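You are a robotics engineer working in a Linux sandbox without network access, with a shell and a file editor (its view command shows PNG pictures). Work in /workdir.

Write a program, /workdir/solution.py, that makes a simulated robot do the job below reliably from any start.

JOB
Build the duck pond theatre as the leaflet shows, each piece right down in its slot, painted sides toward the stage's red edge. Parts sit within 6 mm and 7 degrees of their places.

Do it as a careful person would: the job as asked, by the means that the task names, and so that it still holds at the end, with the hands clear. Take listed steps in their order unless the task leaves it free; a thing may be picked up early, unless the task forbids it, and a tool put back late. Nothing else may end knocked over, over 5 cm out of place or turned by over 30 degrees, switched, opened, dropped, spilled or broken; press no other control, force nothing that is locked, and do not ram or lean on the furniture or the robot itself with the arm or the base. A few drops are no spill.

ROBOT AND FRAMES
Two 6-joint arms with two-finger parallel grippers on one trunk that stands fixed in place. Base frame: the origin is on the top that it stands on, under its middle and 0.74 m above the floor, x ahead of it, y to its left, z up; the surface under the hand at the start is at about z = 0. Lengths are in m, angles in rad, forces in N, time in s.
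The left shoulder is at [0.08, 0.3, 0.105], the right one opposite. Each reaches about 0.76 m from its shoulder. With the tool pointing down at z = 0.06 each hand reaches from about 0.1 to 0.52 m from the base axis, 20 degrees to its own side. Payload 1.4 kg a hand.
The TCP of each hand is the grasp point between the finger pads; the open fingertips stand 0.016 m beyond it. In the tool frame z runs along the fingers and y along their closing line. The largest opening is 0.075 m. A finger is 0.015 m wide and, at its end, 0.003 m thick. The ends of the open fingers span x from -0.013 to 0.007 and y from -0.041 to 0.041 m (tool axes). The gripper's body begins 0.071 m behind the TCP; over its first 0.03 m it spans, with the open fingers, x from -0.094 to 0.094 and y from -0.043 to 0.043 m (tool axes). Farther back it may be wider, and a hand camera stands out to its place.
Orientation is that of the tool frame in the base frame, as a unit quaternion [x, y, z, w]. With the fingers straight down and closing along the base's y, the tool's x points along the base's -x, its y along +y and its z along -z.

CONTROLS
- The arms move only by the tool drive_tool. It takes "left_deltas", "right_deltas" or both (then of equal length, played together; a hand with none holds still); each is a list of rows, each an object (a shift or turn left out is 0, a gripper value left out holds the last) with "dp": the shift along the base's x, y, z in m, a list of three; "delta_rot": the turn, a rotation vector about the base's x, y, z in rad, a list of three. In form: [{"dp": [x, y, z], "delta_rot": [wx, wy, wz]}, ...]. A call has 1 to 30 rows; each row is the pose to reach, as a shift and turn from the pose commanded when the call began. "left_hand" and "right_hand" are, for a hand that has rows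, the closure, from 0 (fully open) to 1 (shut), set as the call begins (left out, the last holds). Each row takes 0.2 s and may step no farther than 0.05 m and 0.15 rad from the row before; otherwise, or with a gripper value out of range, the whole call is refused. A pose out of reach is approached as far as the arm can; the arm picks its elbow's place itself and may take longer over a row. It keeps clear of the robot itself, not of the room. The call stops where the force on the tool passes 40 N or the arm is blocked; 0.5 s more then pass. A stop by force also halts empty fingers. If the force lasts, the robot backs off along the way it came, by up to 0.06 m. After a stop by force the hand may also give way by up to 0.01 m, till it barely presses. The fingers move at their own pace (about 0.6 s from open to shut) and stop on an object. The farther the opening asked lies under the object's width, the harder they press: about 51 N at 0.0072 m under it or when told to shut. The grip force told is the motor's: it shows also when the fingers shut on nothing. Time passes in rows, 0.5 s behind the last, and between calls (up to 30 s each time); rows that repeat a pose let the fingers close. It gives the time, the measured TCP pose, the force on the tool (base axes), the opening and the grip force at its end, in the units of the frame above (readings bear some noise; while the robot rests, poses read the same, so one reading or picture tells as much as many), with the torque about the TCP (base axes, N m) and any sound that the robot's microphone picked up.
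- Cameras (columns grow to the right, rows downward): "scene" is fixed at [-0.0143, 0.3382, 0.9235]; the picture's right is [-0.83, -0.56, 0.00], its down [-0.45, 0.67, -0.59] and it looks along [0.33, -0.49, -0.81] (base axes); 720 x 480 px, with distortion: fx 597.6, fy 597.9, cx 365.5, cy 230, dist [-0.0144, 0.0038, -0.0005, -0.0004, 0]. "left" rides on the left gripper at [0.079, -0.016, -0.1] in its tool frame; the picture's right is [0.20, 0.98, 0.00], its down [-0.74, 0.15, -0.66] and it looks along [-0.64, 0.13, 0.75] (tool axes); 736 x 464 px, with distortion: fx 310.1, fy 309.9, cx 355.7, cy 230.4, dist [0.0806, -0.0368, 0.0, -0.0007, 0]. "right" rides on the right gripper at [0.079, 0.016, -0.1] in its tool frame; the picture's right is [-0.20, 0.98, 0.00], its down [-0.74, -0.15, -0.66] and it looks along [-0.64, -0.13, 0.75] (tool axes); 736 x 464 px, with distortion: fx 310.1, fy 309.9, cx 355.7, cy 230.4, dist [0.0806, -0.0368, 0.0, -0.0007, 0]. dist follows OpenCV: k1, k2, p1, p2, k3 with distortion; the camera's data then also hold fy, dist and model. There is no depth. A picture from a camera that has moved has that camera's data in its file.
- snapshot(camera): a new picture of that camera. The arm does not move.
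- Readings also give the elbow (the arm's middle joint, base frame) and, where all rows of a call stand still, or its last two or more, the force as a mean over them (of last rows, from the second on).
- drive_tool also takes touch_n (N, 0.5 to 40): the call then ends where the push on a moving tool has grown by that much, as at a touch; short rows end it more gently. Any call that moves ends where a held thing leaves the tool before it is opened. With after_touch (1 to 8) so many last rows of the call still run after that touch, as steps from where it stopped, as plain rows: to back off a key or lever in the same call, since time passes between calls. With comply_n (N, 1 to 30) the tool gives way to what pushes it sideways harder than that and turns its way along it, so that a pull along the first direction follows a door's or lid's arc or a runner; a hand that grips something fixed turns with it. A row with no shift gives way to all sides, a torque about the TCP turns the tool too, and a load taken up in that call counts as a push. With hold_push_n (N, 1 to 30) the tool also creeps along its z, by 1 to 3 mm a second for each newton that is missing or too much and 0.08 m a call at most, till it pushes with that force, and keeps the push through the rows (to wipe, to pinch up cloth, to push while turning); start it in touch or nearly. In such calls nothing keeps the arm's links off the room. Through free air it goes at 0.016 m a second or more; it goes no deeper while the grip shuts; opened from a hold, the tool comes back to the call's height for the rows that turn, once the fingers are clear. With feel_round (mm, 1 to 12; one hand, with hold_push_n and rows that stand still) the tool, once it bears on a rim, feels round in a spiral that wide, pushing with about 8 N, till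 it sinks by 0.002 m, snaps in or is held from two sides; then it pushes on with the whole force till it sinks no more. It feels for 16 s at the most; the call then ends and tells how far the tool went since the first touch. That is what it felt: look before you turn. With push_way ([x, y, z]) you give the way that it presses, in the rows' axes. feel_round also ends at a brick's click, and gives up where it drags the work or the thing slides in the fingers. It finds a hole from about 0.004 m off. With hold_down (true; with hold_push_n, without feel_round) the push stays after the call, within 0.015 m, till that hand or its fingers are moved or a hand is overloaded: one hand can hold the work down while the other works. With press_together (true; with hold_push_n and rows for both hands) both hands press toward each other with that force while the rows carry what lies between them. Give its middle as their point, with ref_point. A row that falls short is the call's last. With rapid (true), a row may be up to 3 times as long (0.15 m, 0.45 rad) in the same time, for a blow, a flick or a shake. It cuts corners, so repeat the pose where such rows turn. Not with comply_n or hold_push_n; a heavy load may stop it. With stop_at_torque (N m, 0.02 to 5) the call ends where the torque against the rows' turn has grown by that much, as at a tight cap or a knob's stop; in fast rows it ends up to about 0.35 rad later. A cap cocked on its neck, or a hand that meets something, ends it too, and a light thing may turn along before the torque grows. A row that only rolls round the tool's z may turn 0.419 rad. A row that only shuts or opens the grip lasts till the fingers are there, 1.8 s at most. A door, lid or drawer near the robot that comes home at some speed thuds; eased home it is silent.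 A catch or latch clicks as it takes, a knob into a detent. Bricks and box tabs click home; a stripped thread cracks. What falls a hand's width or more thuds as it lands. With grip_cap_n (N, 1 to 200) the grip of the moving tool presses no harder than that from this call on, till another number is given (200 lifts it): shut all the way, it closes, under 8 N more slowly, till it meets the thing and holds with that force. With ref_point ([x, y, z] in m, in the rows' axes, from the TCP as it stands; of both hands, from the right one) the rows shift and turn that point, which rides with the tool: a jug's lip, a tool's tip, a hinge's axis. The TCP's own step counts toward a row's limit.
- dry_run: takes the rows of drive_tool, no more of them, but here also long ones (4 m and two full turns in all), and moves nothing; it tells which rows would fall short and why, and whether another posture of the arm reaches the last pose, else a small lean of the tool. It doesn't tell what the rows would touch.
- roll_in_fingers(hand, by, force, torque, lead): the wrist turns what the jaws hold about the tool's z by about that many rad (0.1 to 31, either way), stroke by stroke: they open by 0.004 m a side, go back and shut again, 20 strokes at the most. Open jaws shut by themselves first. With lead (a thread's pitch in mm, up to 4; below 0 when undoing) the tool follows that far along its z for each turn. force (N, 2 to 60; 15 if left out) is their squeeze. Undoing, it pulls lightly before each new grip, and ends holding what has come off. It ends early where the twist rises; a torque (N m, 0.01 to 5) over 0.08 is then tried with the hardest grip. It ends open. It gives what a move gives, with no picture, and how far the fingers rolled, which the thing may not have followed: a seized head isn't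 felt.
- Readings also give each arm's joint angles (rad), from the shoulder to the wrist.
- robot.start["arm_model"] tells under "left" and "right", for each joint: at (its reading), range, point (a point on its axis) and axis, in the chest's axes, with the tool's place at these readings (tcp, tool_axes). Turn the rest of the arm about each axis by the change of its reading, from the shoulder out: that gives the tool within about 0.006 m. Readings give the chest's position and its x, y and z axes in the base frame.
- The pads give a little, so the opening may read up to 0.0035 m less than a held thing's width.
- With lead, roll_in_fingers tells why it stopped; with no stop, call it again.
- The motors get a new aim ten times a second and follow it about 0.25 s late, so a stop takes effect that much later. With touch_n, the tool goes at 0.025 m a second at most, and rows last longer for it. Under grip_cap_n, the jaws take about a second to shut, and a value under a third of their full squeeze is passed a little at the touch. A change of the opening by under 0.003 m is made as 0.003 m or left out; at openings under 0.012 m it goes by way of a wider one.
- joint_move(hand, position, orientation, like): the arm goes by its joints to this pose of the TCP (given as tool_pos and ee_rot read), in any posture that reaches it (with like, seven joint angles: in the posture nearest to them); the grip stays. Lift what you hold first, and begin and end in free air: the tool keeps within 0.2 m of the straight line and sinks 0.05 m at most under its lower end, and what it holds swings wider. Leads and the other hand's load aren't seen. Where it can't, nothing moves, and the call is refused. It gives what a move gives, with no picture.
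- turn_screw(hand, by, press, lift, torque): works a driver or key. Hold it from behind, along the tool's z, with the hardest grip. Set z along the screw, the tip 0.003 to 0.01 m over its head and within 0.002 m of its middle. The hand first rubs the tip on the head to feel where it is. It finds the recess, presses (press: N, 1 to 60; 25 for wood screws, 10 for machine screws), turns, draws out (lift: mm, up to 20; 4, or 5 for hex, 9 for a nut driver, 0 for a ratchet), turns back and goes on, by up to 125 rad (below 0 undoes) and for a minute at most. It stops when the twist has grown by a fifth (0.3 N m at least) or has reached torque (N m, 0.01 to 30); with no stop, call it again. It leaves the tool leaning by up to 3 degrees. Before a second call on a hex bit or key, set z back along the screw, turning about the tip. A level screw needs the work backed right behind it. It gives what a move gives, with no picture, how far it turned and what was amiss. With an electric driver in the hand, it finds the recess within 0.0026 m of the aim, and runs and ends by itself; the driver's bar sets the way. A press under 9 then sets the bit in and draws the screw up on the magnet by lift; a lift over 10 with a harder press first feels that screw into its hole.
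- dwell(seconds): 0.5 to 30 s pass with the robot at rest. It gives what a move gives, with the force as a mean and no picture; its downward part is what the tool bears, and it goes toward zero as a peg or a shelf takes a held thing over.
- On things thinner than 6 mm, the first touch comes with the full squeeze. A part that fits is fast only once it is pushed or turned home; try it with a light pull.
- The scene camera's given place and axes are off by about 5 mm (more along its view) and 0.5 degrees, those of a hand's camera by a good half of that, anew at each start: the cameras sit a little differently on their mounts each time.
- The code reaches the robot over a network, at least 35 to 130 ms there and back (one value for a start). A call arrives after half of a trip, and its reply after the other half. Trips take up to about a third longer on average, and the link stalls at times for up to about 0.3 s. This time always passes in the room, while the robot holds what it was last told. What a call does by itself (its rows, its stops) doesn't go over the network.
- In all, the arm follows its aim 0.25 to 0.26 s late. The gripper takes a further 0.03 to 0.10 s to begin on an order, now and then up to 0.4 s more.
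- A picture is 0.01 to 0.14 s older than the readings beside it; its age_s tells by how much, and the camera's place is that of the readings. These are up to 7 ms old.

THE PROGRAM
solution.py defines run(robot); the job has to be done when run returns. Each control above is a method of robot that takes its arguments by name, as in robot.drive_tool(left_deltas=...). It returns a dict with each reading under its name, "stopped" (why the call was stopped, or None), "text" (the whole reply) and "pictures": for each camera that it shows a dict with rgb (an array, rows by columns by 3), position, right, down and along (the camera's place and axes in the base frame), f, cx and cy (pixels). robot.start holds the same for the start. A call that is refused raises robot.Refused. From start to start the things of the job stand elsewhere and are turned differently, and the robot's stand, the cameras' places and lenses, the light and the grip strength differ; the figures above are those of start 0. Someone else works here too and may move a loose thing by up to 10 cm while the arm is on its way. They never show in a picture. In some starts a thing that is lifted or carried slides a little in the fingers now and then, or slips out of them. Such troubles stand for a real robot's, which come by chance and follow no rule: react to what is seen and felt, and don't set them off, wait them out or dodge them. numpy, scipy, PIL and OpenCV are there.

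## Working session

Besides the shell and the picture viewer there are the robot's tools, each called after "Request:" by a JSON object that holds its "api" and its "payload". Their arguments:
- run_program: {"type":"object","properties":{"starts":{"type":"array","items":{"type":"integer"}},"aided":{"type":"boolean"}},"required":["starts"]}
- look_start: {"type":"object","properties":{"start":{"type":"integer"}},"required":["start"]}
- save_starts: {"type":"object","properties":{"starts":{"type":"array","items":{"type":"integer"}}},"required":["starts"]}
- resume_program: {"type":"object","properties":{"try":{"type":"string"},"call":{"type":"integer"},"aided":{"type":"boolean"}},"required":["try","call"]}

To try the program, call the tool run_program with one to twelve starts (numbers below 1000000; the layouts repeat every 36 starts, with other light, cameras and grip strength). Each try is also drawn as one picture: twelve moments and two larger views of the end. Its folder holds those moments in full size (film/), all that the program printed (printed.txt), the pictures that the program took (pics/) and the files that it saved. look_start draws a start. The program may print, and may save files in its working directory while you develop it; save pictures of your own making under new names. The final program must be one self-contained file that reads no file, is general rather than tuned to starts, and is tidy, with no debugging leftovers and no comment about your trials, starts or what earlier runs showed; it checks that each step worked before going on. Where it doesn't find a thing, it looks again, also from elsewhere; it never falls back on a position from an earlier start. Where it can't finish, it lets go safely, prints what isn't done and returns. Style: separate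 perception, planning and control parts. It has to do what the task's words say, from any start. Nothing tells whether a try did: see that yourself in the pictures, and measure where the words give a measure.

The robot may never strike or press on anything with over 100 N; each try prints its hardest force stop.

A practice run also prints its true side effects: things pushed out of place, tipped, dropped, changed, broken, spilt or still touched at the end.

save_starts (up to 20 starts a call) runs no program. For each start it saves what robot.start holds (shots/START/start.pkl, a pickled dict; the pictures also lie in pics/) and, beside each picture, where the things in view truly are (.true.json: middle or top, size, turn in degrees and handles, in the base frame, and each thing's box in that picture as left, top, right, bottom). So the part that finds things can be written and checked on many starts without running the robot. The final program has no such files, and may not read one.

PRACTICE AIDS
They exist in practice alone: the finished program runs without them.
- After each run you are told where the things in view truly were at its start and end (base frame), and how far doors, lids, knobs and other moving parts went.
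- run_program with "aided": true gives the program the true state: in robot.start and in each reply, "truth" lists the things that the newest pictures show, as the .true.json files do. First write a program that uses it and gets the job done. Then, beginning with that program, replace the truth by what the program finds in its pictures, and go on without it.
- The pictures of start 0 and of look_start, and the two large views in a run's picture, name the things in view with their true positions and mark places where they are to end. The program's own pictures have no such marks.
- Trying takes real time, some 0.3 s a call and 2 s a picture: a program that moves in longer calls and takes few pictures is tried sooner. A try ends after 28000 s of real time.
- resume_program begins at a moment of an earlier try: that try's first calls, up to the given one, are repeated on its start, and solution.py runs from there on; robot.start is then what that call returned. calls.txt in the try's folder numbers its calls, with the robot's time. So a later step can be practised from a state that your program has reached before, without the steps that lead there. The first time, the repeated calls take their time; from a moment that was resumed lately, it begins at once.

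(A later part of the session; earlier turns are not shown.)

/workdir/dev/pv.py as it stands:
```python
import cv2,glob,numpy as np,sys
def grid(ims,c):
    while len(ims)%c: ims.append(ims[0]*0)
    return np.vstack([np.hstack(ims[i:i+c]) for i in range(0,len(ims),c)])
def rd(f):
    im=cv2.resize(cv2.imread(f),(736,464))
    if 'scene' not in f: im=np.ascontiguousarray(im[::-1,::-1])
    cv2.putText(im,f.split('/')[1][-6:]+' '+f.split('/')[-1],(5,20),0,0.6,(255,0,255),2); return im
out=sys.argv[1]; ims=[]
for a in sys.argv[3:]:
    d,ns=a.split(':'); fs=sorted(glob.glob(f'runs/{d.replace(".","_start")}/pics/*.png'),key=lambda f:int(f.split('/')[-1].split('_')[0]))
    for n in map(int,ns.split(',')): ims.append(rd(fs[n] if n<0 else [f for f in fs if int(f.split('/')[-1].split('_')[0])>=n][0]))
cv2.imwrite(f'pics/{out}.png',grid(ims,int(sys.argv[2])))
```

View /workdir/pics/a.png

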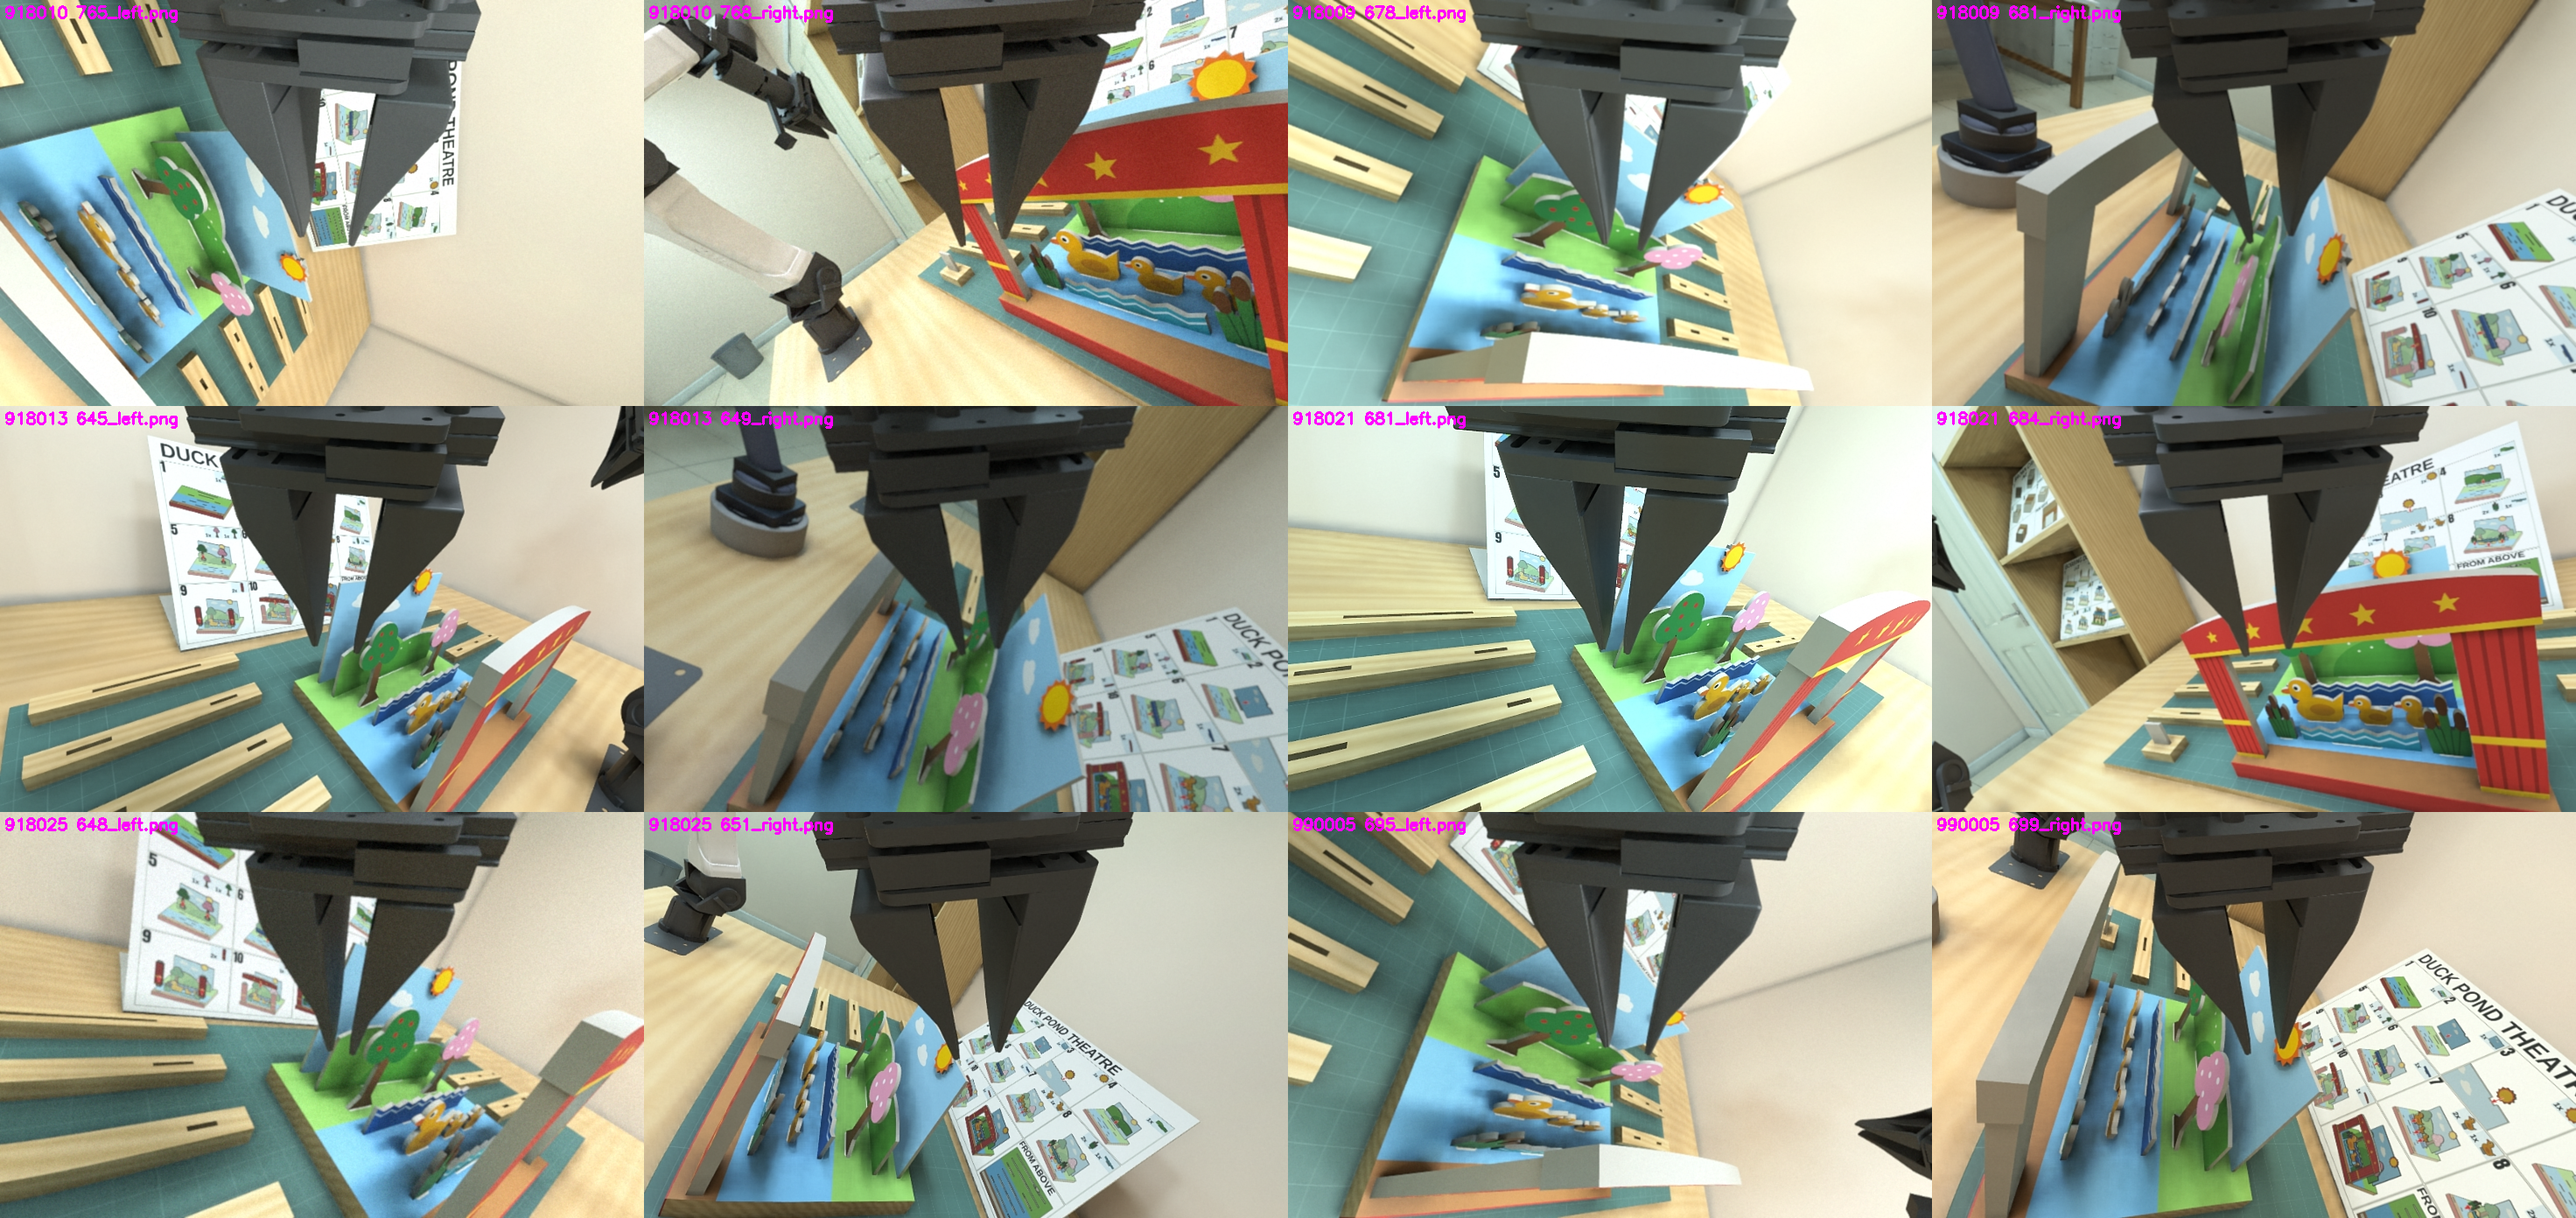

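View /workdir/runs/037_start918009/film.png

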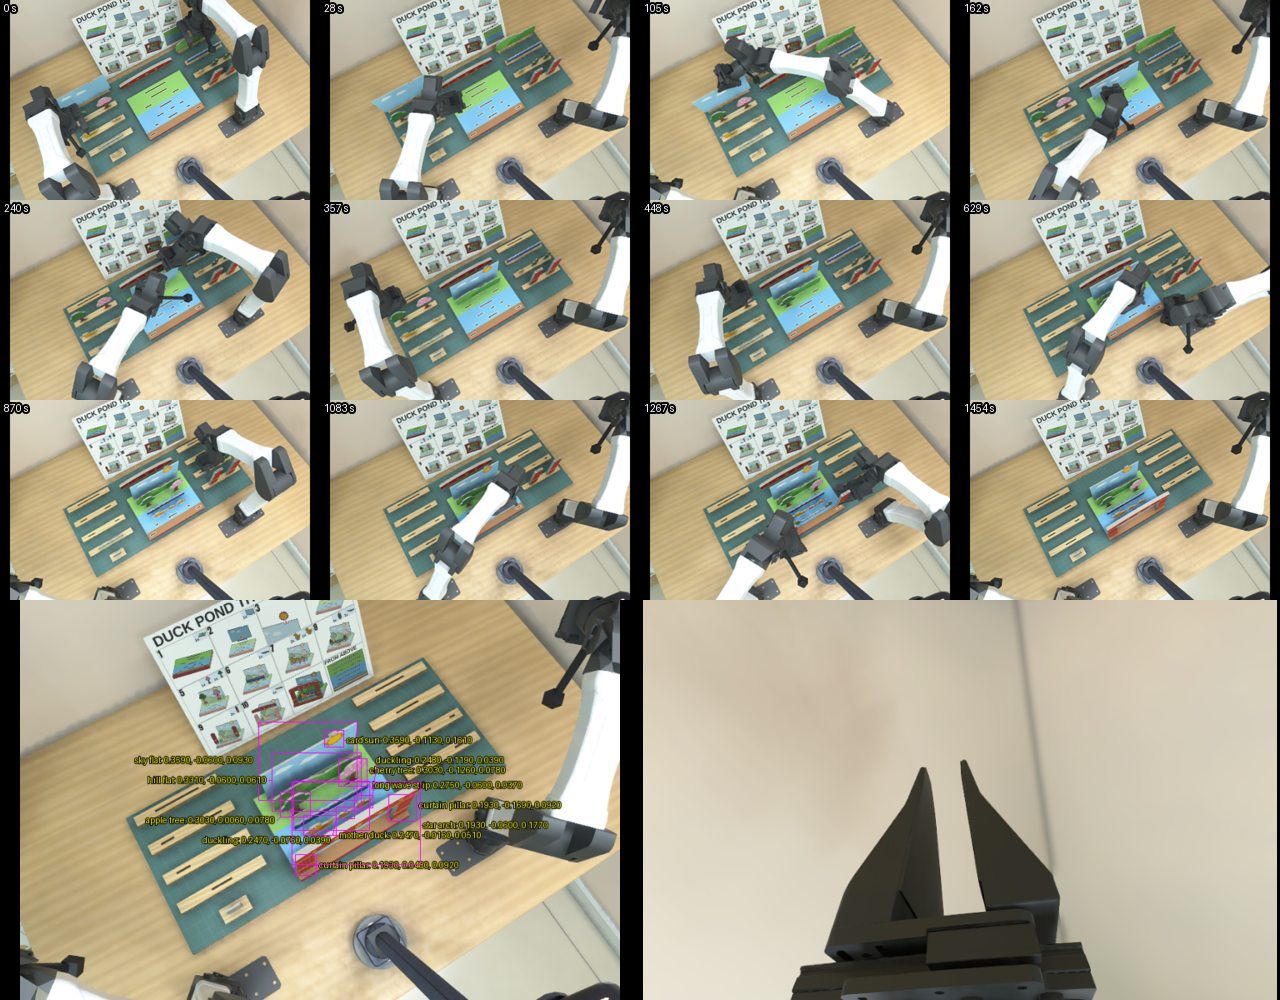

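```bash
cd /workdir; ls runs/037_start918009/pics | grep png | sort -n | awk -F_ '$1>480 && $1<580' | tr '\n' ' '; cmp solution.py dev/final_037.py && echo same
```

```text
481_right.png 483_right.png 486_left.png 487_right.png 490_left.png 491_right.png 495_left.png 498_left.png 501_left.png 504_left.png 508_right.png 511_right.png 512_left.png 513_right.png 515_right.png 516_left.png 523_right.png 524_left.png 526_right.png 527_left.png 529_left.png 531_left.png 533_left.png 536_right.png 537_left.png 540_left.png 541_right.png 546_right.png 551_left.png 553_left.png 556_left.png 559_right.png 560_left.png 562_right.png 563_left.png 565_left.png 567_left.png 569_left.png 572_left.png 575_right.png 576_left.png 579_left.png same
```

```bash
cd /workdir; python3 dev/pv.py a 3 037.918009:508,511,513,515,523,526,536,541,546
```

```text
(no output)
```

View /workdir/pics/a.png

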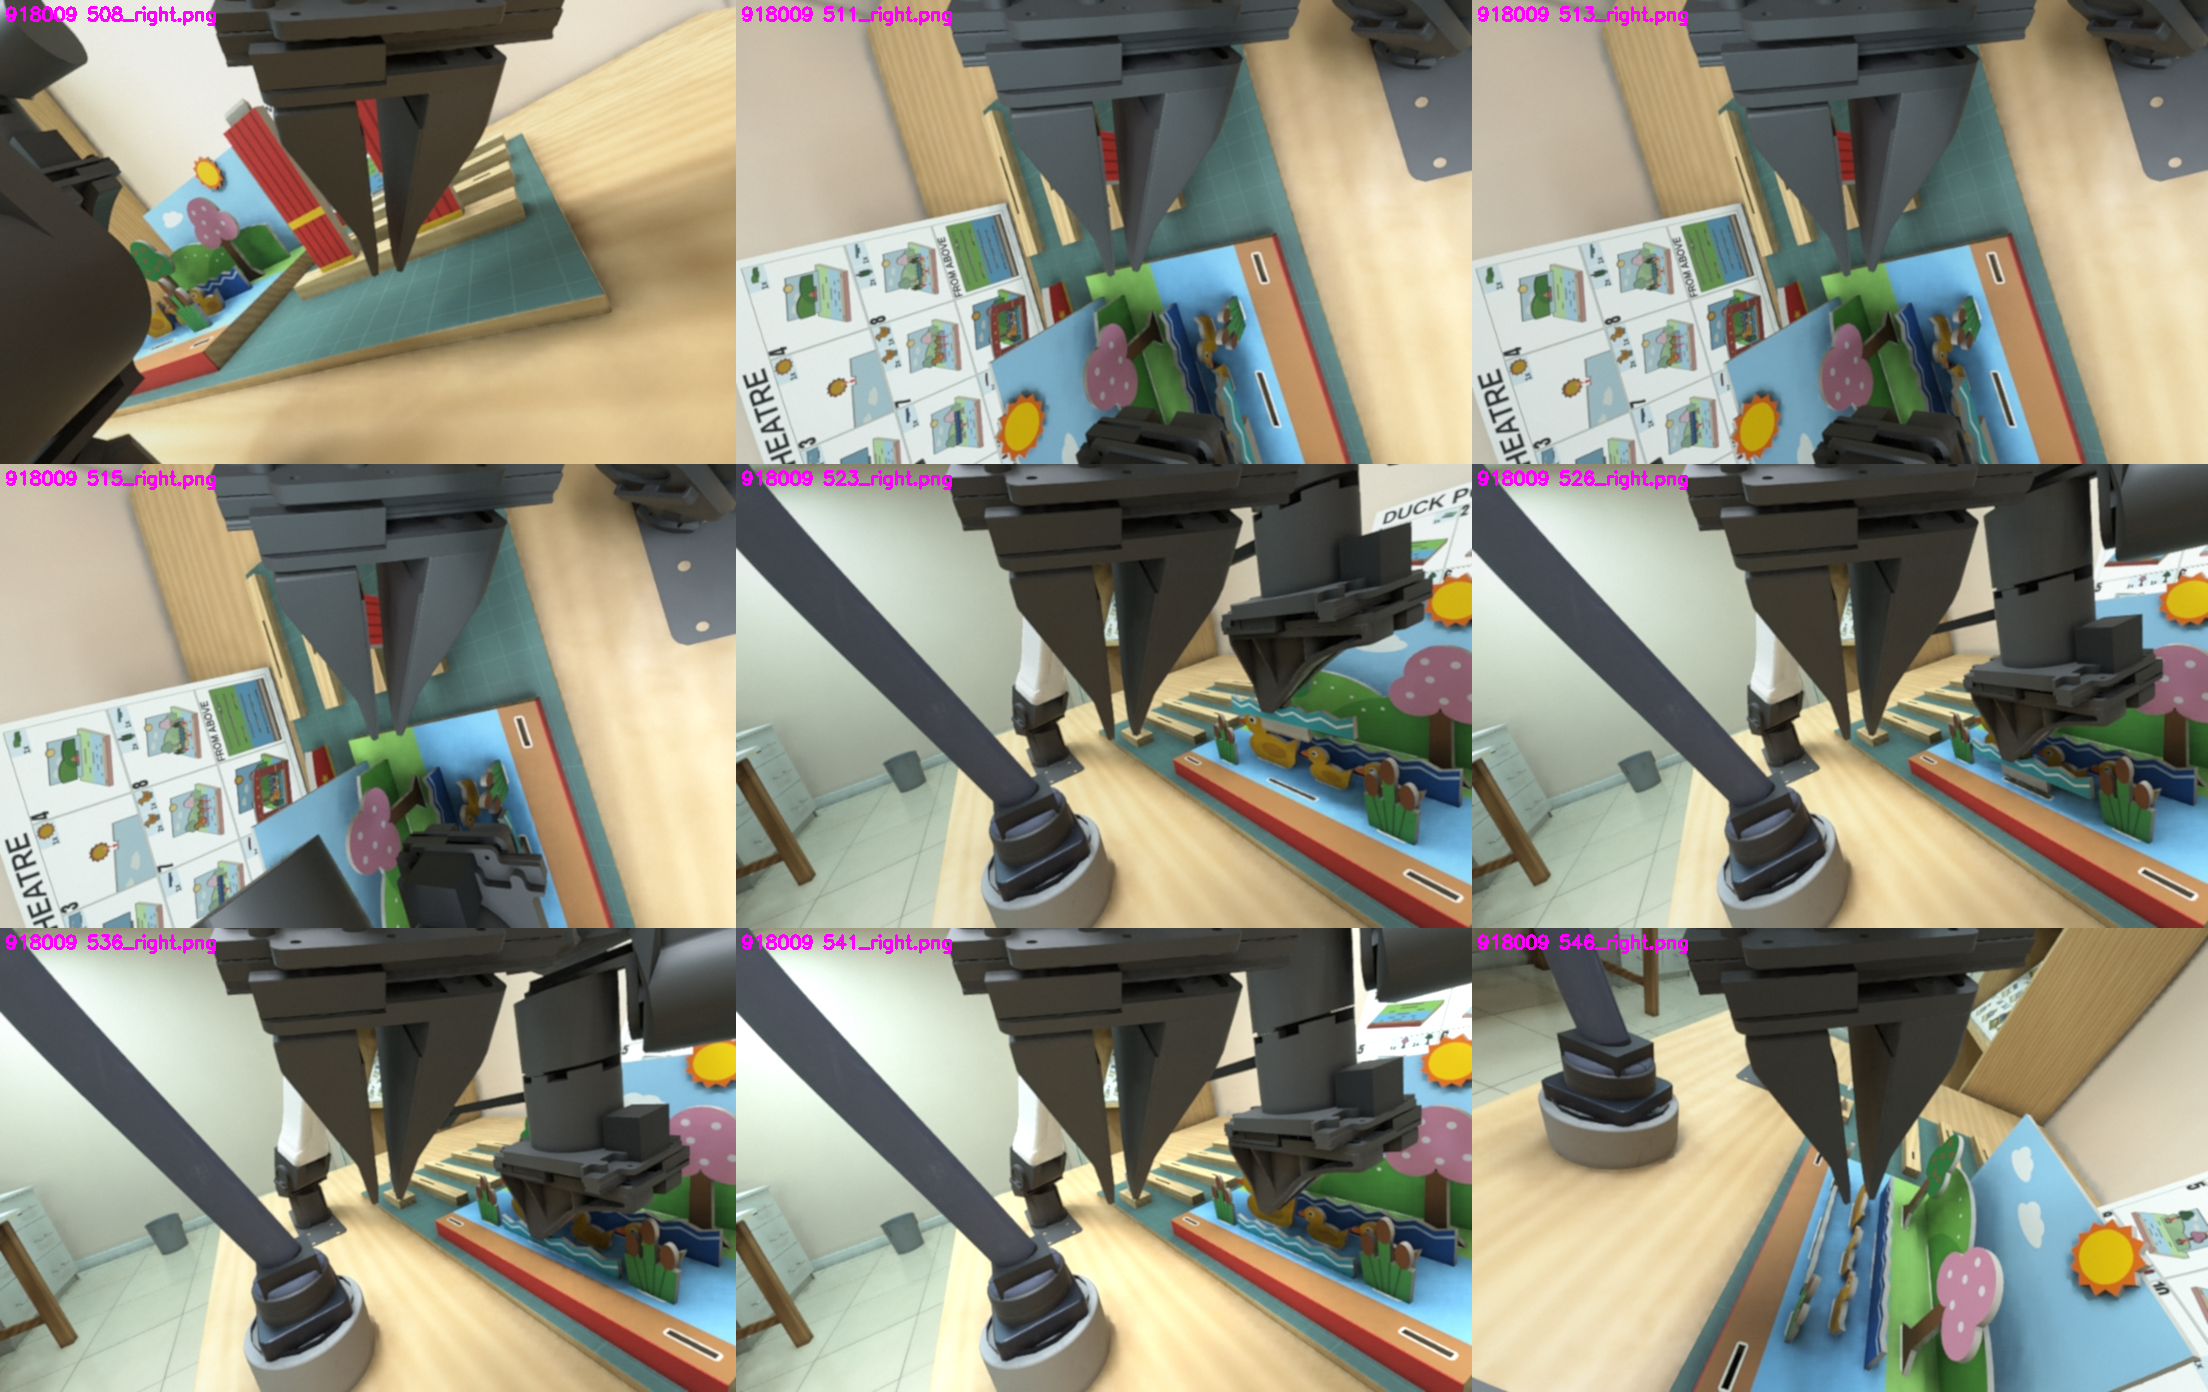

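Request:
{"api": "run_program", "payload": {"starts": [882010,882004,882012,882015,882017,882020,882024,882027,882029,882034]}}

```text
start 882010: the program ran to its end; ended at 1524 s after 645 calls; force stops 0; side effects: none; picture: runs/038_start882010/film.png
truly, at the start (base frame, m): sky flat middle [0.509, 0.157, 0.088], turned -90.0 degrees; hill flat middle [0.509, -0.377, 0.056], turned -90.0 degrees; apple tree middle [0.439, 0.212, 0.073], turned -90.0 degrees; cherry tree middle [0.439, 0.102, 0.073], turned -90.0 degrees; long wave strip middle [0.439, -0.377, 0.032], turned -90.0 degrees; mother duck middle [0.369, 0.211, 0.046], turned -90.0 degrees; duckling middle [0.369, 0.096, 0.034], turned -90.0 degrees; duckling middle [0.369, -0.314, 0.034], turned -90.0 degrees; short wave strip middle [0.304, 0.157, 0.026], turned -90.0 degrees; reed clump middle [0.369, -0.385, 0.046], turned -90.0 degrees; reed clump middle [0.369, -0.45, 0.046], turned -90.0 degrees; card sun middle [0.246, 0.157, 0.059], turned -90.0 degrees; curtain pillar middle [0.304, -0.332, 0.087], turned -90.0 degrees; curtain pillar middle [0.304, -0.422, 0.087], turned -90.0 degrees; star arch middle [0.554, -0.284, 0.01], turned 90.0 degrees; theatre board middle [0.374, -0.11, 0.03], turned -90.0 degrees
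truly, at the end (base frame, m): sky flat middle [0.409, -0.109, 0.093], turned -90.0 degrees; hill flat middle [0.381, -0.11, 0.061], turned -90.0 degrees; apple tree middle [0.353, -0.044, 0.078], turned -90.0 degrees; cherry tree middle [0.353, -0.176, 0.078], turned -91.0 degrees; long wave strip middle [0.325, -0.11, 0.037], turned -90.0 degrees; mother duck middle [0.297, -0.067, 0.051], turned -90.0 degrees; duckling middle [0.297, -0.125, 0.039], turned -90.0 degrees; duckling middle [0.297, -0.169, 0.039], turned -90.0 degrees; short wave strip middle [0.269, -0.11, 0.031], turned -90.0 degrees; reed clump middle [0.269, -0.034, 0.051], turned -90.0 degrees; card sun middle [0.408, -0.161, 0.161], turned -91.0 degrees; curtain pillar middle [0.243, -0.002, 0.092], turned -90.0 degrees; star arch middle [0.243, -0.11, 0.177], turned -90.0 degrees
The theatre is built.

start 882004: the program ran to its end; ended at 1424 s after 609 calls; force stops 0; side effects: none; picture: runs/038_start882004/film.png
truly, at the start (base frame, m): sky flat middle [0.459, 0.107, 0.088], turned -90.0 degrees; hill flat middle [0.459, -0.427, 0.056], turned -90.0 degrees; apple tree middle [0.389, 0.162, 0.073], turned -90.0 degrees; cherry tree middle [0.389, 0.052, 0.073], turned -90.0 degrees; long wave strip middle [0.389, -0.427, 0.032], turned -90.0 degrees; mother duck middle [0.319, 0.161, 0.046], turned -90.0 degrees; duckling middle [0.319, 0.046, 0.034], turned -90.0 degrees; duckling middle [0.319, -0.364, 0.034], turned -90.0 degrees; short wave strip middle [0.254, 0.107, 0.026], turned -90.0 degrees; reed clump middle [0.319, -0.435, 0.046], turned -90.0 degrees; reed clump middle [0.319, -0.5, 0.046], turned -90.0 degrees; card sun middle [0.196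, 0.107, 0.059], turned -90.0 degrees; curtain pillar middle [0.254, -0.382, 0.087], turned -90.0 degrees; curtain pillar middle [0.254, -0.472, 0.087], turned -90.0 degrees; star arch middle [0.439, -0.16, 0.029], turned -90.0 degrees
truly, at the end (base frame, m): sky flat middle [0.359, -0.161, 0.093], turned -90.0 degrees; hill flat middle [0.331, -0.16, 0.061], turned -90.0 degrees; apple tree middle [0.303, -0.094, 0.078], turned -90.0 degrees; cherry tree middle [0.303, -0.226, 0.078], turned -89.0 degrees; long wave strip middle [0.275, -0.16, 0.037], turned -90.0 degrees; mother duck middle [0.247, -0.116, 0.051], turned -90.0 degrees; duckling middle [0.247, -0.175, 0.039], turned -90.0 degrees; duckling middle [0.247, -0.219, 0.039], turned -90.0 degrees; short wave strip middle [0.219, -0.16, 0.031], turned -90.0 degrees; reed clump middle [0.219, -0.085, 0.051], turned -90.0 degrees; reed clump middle [0.219, -0.236, 0.051], turned -90.0 degrees; card sun middle [0.359, -0.212, 0.161], turned -90.0 degrees; curtain pillar middle [0.193, -0.052, 0.092], turned -90.0 degrees; curtain pillar middle [0.193, -0.268, 0.092], turned -90.0 degrees; star arch middle [0.193, -0.161, 0.177], turned -90.0 degrees
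A step failed: the right pillar is not where it was
The theatre is built.

start 882012: the program ran to its end; ended at 1430 s after 607 calls; force stops 0; side effects: none; picture: runs/038_start882012/film.png
truly, at the start (base frame, m): sky flat middle [0.459, 0.107, 0.088], turned -90.0 degrees; hill flat middle [0.459, -0.427, 0.056], turned -90.0 degrees; apple tree middle [0.389, 0.162, 0.073], turned -90.0 degrees; cherry tree middle [0.389, 0.052, 0.073], turned -90.0 degrees; long wave strip middle [0.389, -0.427, 0.032], turned -90.0 degrees; mother duck middle [0.319, 0.161, 0.046], turned -90.0 degrees; duckling middle [0.319, 0.046, 0.034], turned -90.0 degrees; duckling middle [0.319, -0.364, 0.034], turned -90.0 degrees; short wave strip middle [0.254, 0.107, 0.026], turned -90.0 degrees; reed clump middle [0.319, -0.435, 0.046], turned -90.0 degrees; reed clump middle [0.319, -0.5, 0.046], turned -90.0 degrees; card sun middle [0.196, 0.107, 0.059], turned -90.0 degrees; curtain pillar middle [0.254, -0.382, 0.087], turned -90.0 degrees; curtain pillar middle [0.254, -0.472, 0.087], turned -90.0 degrees; star arch middle [0.439, -0.16, 0.029], turned -90.0 degrees
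truly, at the end (base frame, m): sky flat middle [0.359, -0.16, 0.093], turned -90.0 degrees; hill flat middle [0.331, -0.16, 0.061], turned -90.0 degrees; apple tree middle [0.303, -0.094, 0.078], turned -90.0 degrees; cherry tree middle [0.303, -0.226, 0.078], turned -90.0 degrees; long wave strip middle [0.275, -0.16, 0.037], turned -90.0 degrees; mother duck middle [0.247, -0.116, 0.051], turned -90.0 degrees; duckling middle [0.247, -0.175, 0.039], turned -90.0 degrees; duckling middle [0.247, -0.219, 0.039], turned -90.0 degrees; short wave strip middle [0.219, -0.16, 0.031], turned -90.0 degrees; reed clump middle [0.219, -0.083, 0.051], turned -91.0 degrees; reed clump middle [0.219, -0.235, 0.051], turned -90.0 degrees; card sun middle [0.359, -0.212, 0.161], turned -90.0 degrees; curtain pillar middle [0.193, -0.052, 0.092], turned -90.0 degrees; curtain pillar middle [0.193, -0.268, 0.092], turned -90.0 degrees; star arch middle [0.193, -0.16, 0.177], turned -90.0 degrees; cam toy leaflet middle [0.604, 0.76, 0.253], turned -90.0 degrees
A step failed: the right pillar is not where it was
The theatre is built.

start 882015: the program ran to its end; ended at 1482 s after 627 calls; force stops 0; side effects: none; picture: runs/038_start882015/film.png
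truly, at the start (base frame, m): sky flat middle [0.459, 0.107, 0.088], turned -90.0 degrees; hill flat middle [0.459, -0.427, 0.056], turned -90.0 degrees; apple tree middle [0.389, 0.162, 0.073], turned -90.0 degrees; cherry tree middle [0.389, 0.052, 0.073], turned -90.0 degrees; long wave strip middle [0.389, -0.427, 0.032], turned -90.0 degrees; mother duck middle [0.319, 0.161, 0.046], turned -90.0 degrees; duckling middle [0.319, 0.046, 0.034], turned -90.0 degrees; duckling middle [0.319, -0.364, 0.034], turned -90.0 degrees; short wave strip middle [0.254, 0.107, 0.026], turned -90.0 degrees; reed clump middle [0.319, -0.435, 0.046], turned -90.0 degrees; reed clump middle [0.319, -0.5, 0.046], turned -90.0 degrees; card sun middle [0.196, 0.107, 0.059], turned -90.0 degrees; curtain pillar middle [0.254, -0.382, 0.087], turned -90.0 degrees; curtain pillar middle [0.254, -0.472, 0.087], turned -90.0 degrees; star arch middle [0.498, -0.288, 0.02], turned -92.0 degrees
truly, at the end (base frame, m): sky flat middle [0.359, -0.161, 0.093], turned -90.0 degrees; hill flat middle [0.331, -0.16, 0.061], turned -90.0 degrees; apple tree middle [0.306, -0.094, 0.078], turned -90.0 degrees; cherry tree middle [0.303, -0.226, 0.078], turned -89.0 degrees; long wave strip middle [0.275, -0.16, 0.037], turned -90.0 degrees; mother duck middle [0.247, -0.116, 0.051], turned -90.0 degrees; duckling middle [0.247, -0.175, 0.039], turned -90.0 degrees; duckling middle [0.247, -0.219, 0.039], turned -90.0 degrees; short wave strip middle [0.219, -0.16, 0.031], turned -90.0 degrees; reed clump middle [0.219, -0.083, 0.051], turned -91.0 degrees; reed clump middle [0.219, -0.236, 0.051], turned -91.0 degrees; card sun middle [0.359, -0.212, 0.161], turned -90.0 degrees;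 curtain pillar middle [0.193, -0.052, 0.092], turned -90.0 degrees; curtain pillar middle [0.193, -0.268, 0.092], turned -89.0 degrees; star arch middle [0.193, -0.16, 0.177], turned -90.0 degrees
A step failed: the right pillar is not where it was
A step failed: the right pillar is not where it was
A step failed: the fingers have missed the arch
The theatre is built.

start 882017: the program ran to its end; ended at 1255 s after 572 calls; force stops 0; side effects: none; picture: runs/038_start882017/film.png
truly, at the start (base frame, m): sky flat middle [0.463, 0.157, 0.088], turned -90.0 degrees; hill flat middle [0.459, -0.377, 0.056], turned -90.0 degrees; apple tree middle [0.389, 0.212, 0.073], turned -90.0 degrees; cherry tree middle [0.389, 0.102, 0.073], turned -90.0 degrees; long wave strip middle [0.389, -0.377, 0.032], turned -90.0 degrees; mother duck middle [0.319, 0.211, 0.046], turned -90.0 degrees; duckling middle [0.319, 0.096, 0.034], turned -90.0 degrees; duckling middle [0.319, -0.314, 0.034], turned -90.0 degrees; short wave strip middle [0.254, 0.157, 0.026], turned -90.0 degrees; reed clump middle [0.319, -0.385, 0.046], turned -90.0 degrees; reed clump middle [0.319, -0.45, 0.046], turned -90.0 degrees; card sun middle [0.196, 0.157, 0.059], turned -90.0 degrees; curtain pillar middle [0.255, -0.346, 0.089], turned -90.0 degrees; curtain pillar middle [0.254, -0.422, 0.087], turned -90.0 degrees; star arch middle [0.439, -0.11, 0.029], turned -90.0 degrees; theatre stage middle [0.277, -0.11, 0.019], turned -90.0 degrees
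truly, at the end (base frame, m): sky flat middle [0.359, -0.11, 0.093], turned -90.0 degrees; hill flat middle [0.331, -0.11, 0.061], turned -90.0 degrees; apple tree middle [0.303, -0.044, 0.078], turned -90.0 degrees; cherry tree middle [0.303, -0.176, 0.078], turned -90.0 degrees; long wave strip middle [0.275, -0.11, 0.037], turned -90.0 degrees; mother duck middle [0.247, -0.066, 0.051], turned -91.0 degrees; duckling middle [0.247, -0.125, 0.039], turned -90.0 degrees; duckling middle [0.247, -0.169, 0.039], turned -90.0 degrees; short wave strip middle [0.219, -0.11, 0.031], turned -90.0 degrees; reed clump middle [0.219, -0.034, 0.051], turned -92.0 degrees; reed clump middle [0.219, -0.186, 0.051], turned -90.0 degrees; card sun middle [0.359, -0.163, 0.161], turned -89.0 degrees; curtain pillar middle [0.193, -0.002, 0.092], turned -90.0 degrees; curtain pillar middle [0.193, -0.219, 0.092], turned -89.0 degrees; star arch middle [0.193, -0.11, 0.177], turned -90.0 degrees
The theatre is built.

start 882020: the program ran to its end; ended at 1362 s after 608 calls; force stops 0; side effects: none; picture: runs/038_start882020/film.png
truly, at the start (base frame, m): sky flat middle [0.459, 0.107, 0.088], turned -90.0 degrees; hill flat middle [0.459, -0.427, 0.056], turned -90.0 degrees; apple tree middle [0.389, 0.162, 0.073], turned -90.0 degrees; cherry tree middle [0.389, 0.052, 0.073], turned -90.0 degrees; long wave strip middle [0.389, -0.427, 0.032], turned -90.0 degrees; mother duck middle [0.319, 0.161, 0.046], turned -90.0 degrees; duckling middle [0.319, 0.046, 0.034], turned -90.0 degrees; duckling middle [0.319, -0.364, 0.034], turned -90.0 degrees; short wave strip middle [0.254, 0.107, 0.026], turned -90.0 degrees; reed clump middle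 [0.319, -0.435, 0.046], turned -90.0 degrees; reed clump middle [0.319, -0.5, 0.046], turned -90.0 degrees; card sun middle [0.196, 0.107, 0.059], turned -90.0 degrees; curtain pillar middle [0.254, -0.382, 0.087], turned -90.0 degrees; curtain pillar middle [0.254, -0.472, 0.087], turned -90.0 degrees; star arch middle [0.439, -0.16, 0.029], turned -90.0 degrees
truly, at the end (base frame, m): sky flat middle [0.359, -0.16, 0.093], turned -90.0 degrees; hill flat middle [0.331, -0.16, 0.061], turned -90.0 degrees; apple tree middle [0.306, -0.094, 0.078], turned -90.0 degrees; cherry tree middle [0.303, -0.226, 0.078], turned -89.0 degrees; long wave strip middle [0.275, -0.161, 0.037], turned -90.0 degrees; mother duck middle [0.247, -0.116, 0.051], turned -90.0 degrees; duckling middle [0.247, -0.175, 0.039], turned -90.0 degrees; duckling middle [0.247, -0.219, 0.039], turned -90.0 degrees; short wave strip middle [0.219, -0.16, 0.031], turned -90.0 degrees; reed clump middle [0.219, -0.083, 0.051], turned -92.0 degrees; reed clump middle [0.219, -0.236, 0.051], turned -90.0 degrees; card sun middle [0.359, -0.212, 0.161], turned -90.0 degrees; curtain pillar middle [0.193, -0.052, 0.092], turned -90.0 degrees; curtain pillar middle [0.193, -0.268, 0.092], turned -89.0 degrees; star arch middle [0.193, -0.161, 0.177], turned -90.0 degrees
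The theatre is built.

start 882024: the program ran to its end; ended at 1396 s after 608 calls; force stops 0; side effects: none; picture: runs/038_start882024/film.png
truly, at the start (base frame, m): sky flat middle [0.459, 0.107, 0.088], turned -90.0 degrees; hill flat middle [0.459, -0.427, 0.056], turned -90.0 degrees; apple tree middle [0.389, 0.162, 0.073], turned -90.0 degrees; cherry tree middle [0.389, 0.052, 0.073], turned -90.0 degrees; long wave strip middle [0.389, -0.427, 0.032], turned -90.0 degrees; mother duck middle [0.319, 0.161, 0.046], turned -90.0 degrees; duckling middle [0.319, 0.046, 0.034], turned -90.0 degrees; duckling middle [0.319, -0.364, 0.034], turned -90.0 degrees; short wave strip middle [0.254, 0.107, 0.026], turned -90.0 degrees; reed clump middle [0.319, -0.435, 0.046], turned -90.0 degrees; reed clump middle [0.319, -0.5, 0.046], turned -90.0 degrees; card sun middle [0.196, 0.107, 0.059], turned -90.0 degrees; curtain pillar middle [0.254, -0.382, 0.087], turned -90.0 degrees; curtain pillar middle [0.254, -0.472, 0.087], turned -90.0 degrees; star arch middle [0.439, -0.16, 0.029], turned -90.0 degrees
truly, at the end (base frame, m): sky flat middle [0.359, -0.16, 0.093], turned -90.0 degrees; hill flat middle [0.331, -0.16, 0.061], turned -90.0 degrees; apple tree middle [0.303, -0.093, 0.078], turned -90.0 degrees; cherry tree middle [0.303, -0.226, 0.078], turned -90.0 degrees; long wave strip middle [0.275, -0.16, 0.037], turned -90.0 degrees; mother duck middle [0.247, -0.116, 0.051], turned -90.0 degrees; duckling middle [0.247, -0.175, 0.039], turned -90.0 degrees; duckling middle [0.247, -0.219, 0.039], turned -90.0 degrees; short wave strip middle [0.219, -0.16, 0.031], turned -90.0 degrees; reed clump middle [0.219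, -0.084, 0.051], turned -92.0 degrees; reed clump middle [0.219, -0.236, 0.051], turned -91.0 degrees; card sun middle [0.359, -0.211, 0.161], turned -90.0 degrees; curtain pillar middle [0.193, -0.052, 0.092], turned -90.0 degrees; curtain pillar middle [0.193, -0.269, 0.092], turned -89.0 degrees; star arch middle [0.193, -0.161, 0.177], turned -90.0 degrees
The theatre is built.

start 882027: the program ran to its end; ended at 1433 s after 625 calls; force stops 0; side effects: none; picture: runs/038_start882027/film.png
truly, at the start (base frame, m): sky flat middle [0.459, 0.107, 0.088], turned -90.0 degrees; hill flat middle [0.459, -0.427, 0.056], turned -90.0 degrees; apple tree middle [0.389, 0.162, 0.073], turned -90.0 degrees; cherry tree middle [0.389, 0.052, 0.073], turned -90.0 degrees; long wave strip middle [0.389, -0.427, 0.032], turned -90.0 degrees; mother duck middle [0.319, 0.161, 0.046], turned -90.0 degrees; duckling middle [0.319, 0.046, 0.034], turned -90.0 degrees; duckling middle [0.319, -0.364, 0.034], turned -90.0 degrees; short wave strip middle [0.254, 0.107, 0.026], turned -90.0 degrees; reed clump middle [0.319, -0.435, 0.046], turned -90.0 degrees; reed clump middle [0.319, -0.5, 0.046], turned -90.0 degrees; card sun middle [0.196, 0.107, 0.059], turned -90.0 degrees; curtain pillar middle [0.254, -0.382, 0.087], turned -90.0 degrees; curtain pillar middle [0.254, -0.472, 0.087], turned -90.0 degrees; star arch middle [0.439, -0.16, 0.029], turned -90.0 degrees
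truly, at the end (base frame, m): sky flat middle [0.359, -0.16, 0.093], turned -90.0 degrees; hill flat middle [0.331, -0.161, 0.061], turned -90.0 degrees; apple tree middle [0.303, -0.094, 0.078], turned -90.0 degrees; cherry tree middle [0.303, -0.226, 0.078], turned -90.0 degrees; long wave strip middle [0.275, -0.16, 0.037], turned -90.0 degrees; mother duck middle [0.247, -0.116, 0.051], turned -90.0 degrees; duckling middle [0.247, -0.175, 0.039], turned -90.0 degrees; duckling middle [0.247, -0.219, 0.039], turned -90.0 degrees; short wave strip middle [0.219, -0.16, 0.031], turned -90.0 degrees; reed clump middle [0.219, -0.084, 0.051], turned -90.0 degrees; reed clump middle [0.219, -0.236, 0.051], turned -90.0 degrees; card sun middle [0.359, -0.212, 0.161], turned -90.0 degrees; curtain pillar middle [0.193, -0.052, 0.092], turned -90.0 degrees; curtain pillar middle [0.193, -0.268, 0.092], turned -90.0 degrees; star arch middle [0.193, -0.159, 0.177], turned -90.0 degrees
The theatre is built.

start 882029: the program ran to its end; ended at 1375 s after 588 calls; force stops 0; side effects: none; picture: runs/038_start882029/film.png
truly, at the start (base frame, m): sky flat middle [0.459, 0.107, 0.088], turned -90.0 degrees; hill flat middle [0.459, -0.427, 0.056], turned -90.0 degrees; apple tree middle [0.389, 0.162, 0.073], turned -90.0 degrees; cherry tree middle [0.389, 0.052, 0.073], turned -90.0 degrees; long wave strip middle [0.389, -0.427, 0.032], turned -90.0 degrees; mother duck middle [0.319, 0.161, 0.046], turned -90.0 degrees; duckling middle [0.319, 0.046, 0.034], turned -90.0 degrees; duckling middle [0.319, -0.364, 0.034], turned -90.0 degrees; short wave strip middle [0.254, 0.107, 0.026], turned -90.0 degrees; reed clump middle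 [0.319, -0.435, 0.046], turned -90.0 degrees; reed clump middle [0.319, -0.5, 0.046], turned -90.0 degrees; card sun middle [0.196, 0.107, 0.059], turned -90.0 degrees; curtain pillar middle [0.254, -0.382, 0.087], turned -90.0 degrees; curtain pillar middle [0.254, -0.472, 0.087], turned -90.0 degrees; star arch middle [0.439, -0.16, 0.029], turned -90.0 degrees
truly, at the end (base frame, m): sky flat middle [0.359, -0.16, 0.093], turned -90.0 degrees; hill flat middle [0.331, -0.16, 0.061], turned -90.0 degrees; apple tree middle [0.303, -0.095, 0.078], turned -90.0 degrees; cherry tree middle [0.303, -0.226, 0.078], turned -90.0 degrees; long wave strip middle [0.275, -0.16, 0.037], turned -90.0 degrees; mother duck middle [0.247, -0.116, 0.051], turned -90.0 degrees; duckling middle [0.247, -0.175, 0.039], turned -90.0 degrees; duckling middle [0.247, -0.219, 0.039], turned -90.0 degrees; card sun middle [0.359, -0.212, 0.161], turned -90.0 degrees; curtain pillar middle [0.193, -0.053, 0.092], turned -90.0 degrees; curtain pillar middle [0.193, -0.269, 0.092], turned -91.0 degrees; star arch middle [0.193, -0.161, 0.177], turned -90.0 degrees
The theatre is built.

start 882034: the program ran to its end; ended at 1448 s after 640 calls; force stops 0; side effects: none; picture: runs/038_start882034/film.png
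truly, at the start (base frame, m): sky flat middle [0.459, 0.107, 0.088], turned -90.0 degrees; hill flat middle [0.459, -0.427, 0.056], turned -90.0 degrees; apple tree middle [0.389, 0.162, 0.073], turned -90.0 degrees; cherry tree middle [0.389, 0.052, 0.073], turned -90.0 degrees; long wave strip middle [0.389, -0.427, 0.032], turned -90.0 degrees; mother duck middle [0.319, 0.161, 0.046], turned -90.0 degrees; duckling middle [0.319, 0.046, 0.034], turned -90.0 degrees; duckling middle [0.319, -0.364, 0.034], turned -90.0 degrees; short wave strip middle [0.254, 0.107, 0.026], turned -90.0 degrees; reed clump middle [0.319, -0.435, 0.046], turned -90.0 degrees; reed clump middle [0.319, -0.5, 0.046], turned -90.0 degrees; card sun middle [0.196, 0.107, 0.059], turned -90.0 degrees; curtain pillar middle [0.254, -0.382, 0.087], turned -90.0 degrees; curtain pillar middle [0.254, -0.472, 0.087], turned -90.0 degrees; star arch middle [0.439, -0.16, 0.029], turned -90.0 degrees; theatre stage middle [0.277, -0.16, 0.019], turned -90.0 degrees
truly, at the end (base frame, m): sky flat middle [0.359, -0.16, 0.093], turned -90.0 degrees; hill flat middle [0.331, -0.16, 0.061], turned -90.0 degrees; apple tree middle [0.306, -0.093, 0.078], turned -90.0 degrees; cherry tree middle [0.303, -0.226, 0.078], turned -90.0 degrees; long wave strip middle [0.275, -0.16, 0.037], turned -90.0 degrees; mother duck middle [0.247, -0.116, 0.051], turned -90.0 degrees; duckling middle [0.247, -0.175, 0.039], turned -90.0 degrees; duckling middle [0.247, -0.219, 0.039], turned -90.0 degrees; short wave strip middle [0.219, -0.16, 0.031], turned -90.0 degrees; reed clump middle [0.219, -0.084, 0.051], turned -91.0 degrees; reed clump middle [0.219, -0.236, 0.051], turned -89.0 degrees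; card sun middle [0.359, -0.213, 0.161], turned -90.0 degrees; curtain pillar middle [0.193, -0.052, 0.092], turned -90.0 degrees; curtain pillar middle [0.193, -0.268, 0.092], turned -90.0 degrees; star arch middle [0.193, -0.16, 0.177], turned -90.0 degrees
A step failed: the fingers have caught on their way to the cherry tree
The theatre is built.
```

```bash
cd /workdir; cmp solution.py dev/final_037.py && echo same; python3 dev/pv.py a 2 038.882010:-2,-1 038.882029:-2,-1; python3 -m py_compile solution.py && echo compiled; grep -n -i -E "truth|open\(|pickle|imwrite|np\.save|np\.load|start[0-9]|trial" solution.py | head -20
```

```text
same
compiled
1565:        def trial(frame, doubt):
1583:        best = max(itertools.starmap(trial, guesses), key=lambda finding: finding.merit)
1585:            best = max(best, trial(best.pose, doubt), key=lambda finding: finding.merit)
1592:        def trial(angle):
1598:        lead, angle = max((trial(angle), angle) for angle in np.linspace(-3, 3, 41))
1599:        trial(angle if lead > self.LEAD else 0)
1687:        """Keeps clear of the other arm at these joint angles, in truth and as the robot reckons it."""
```

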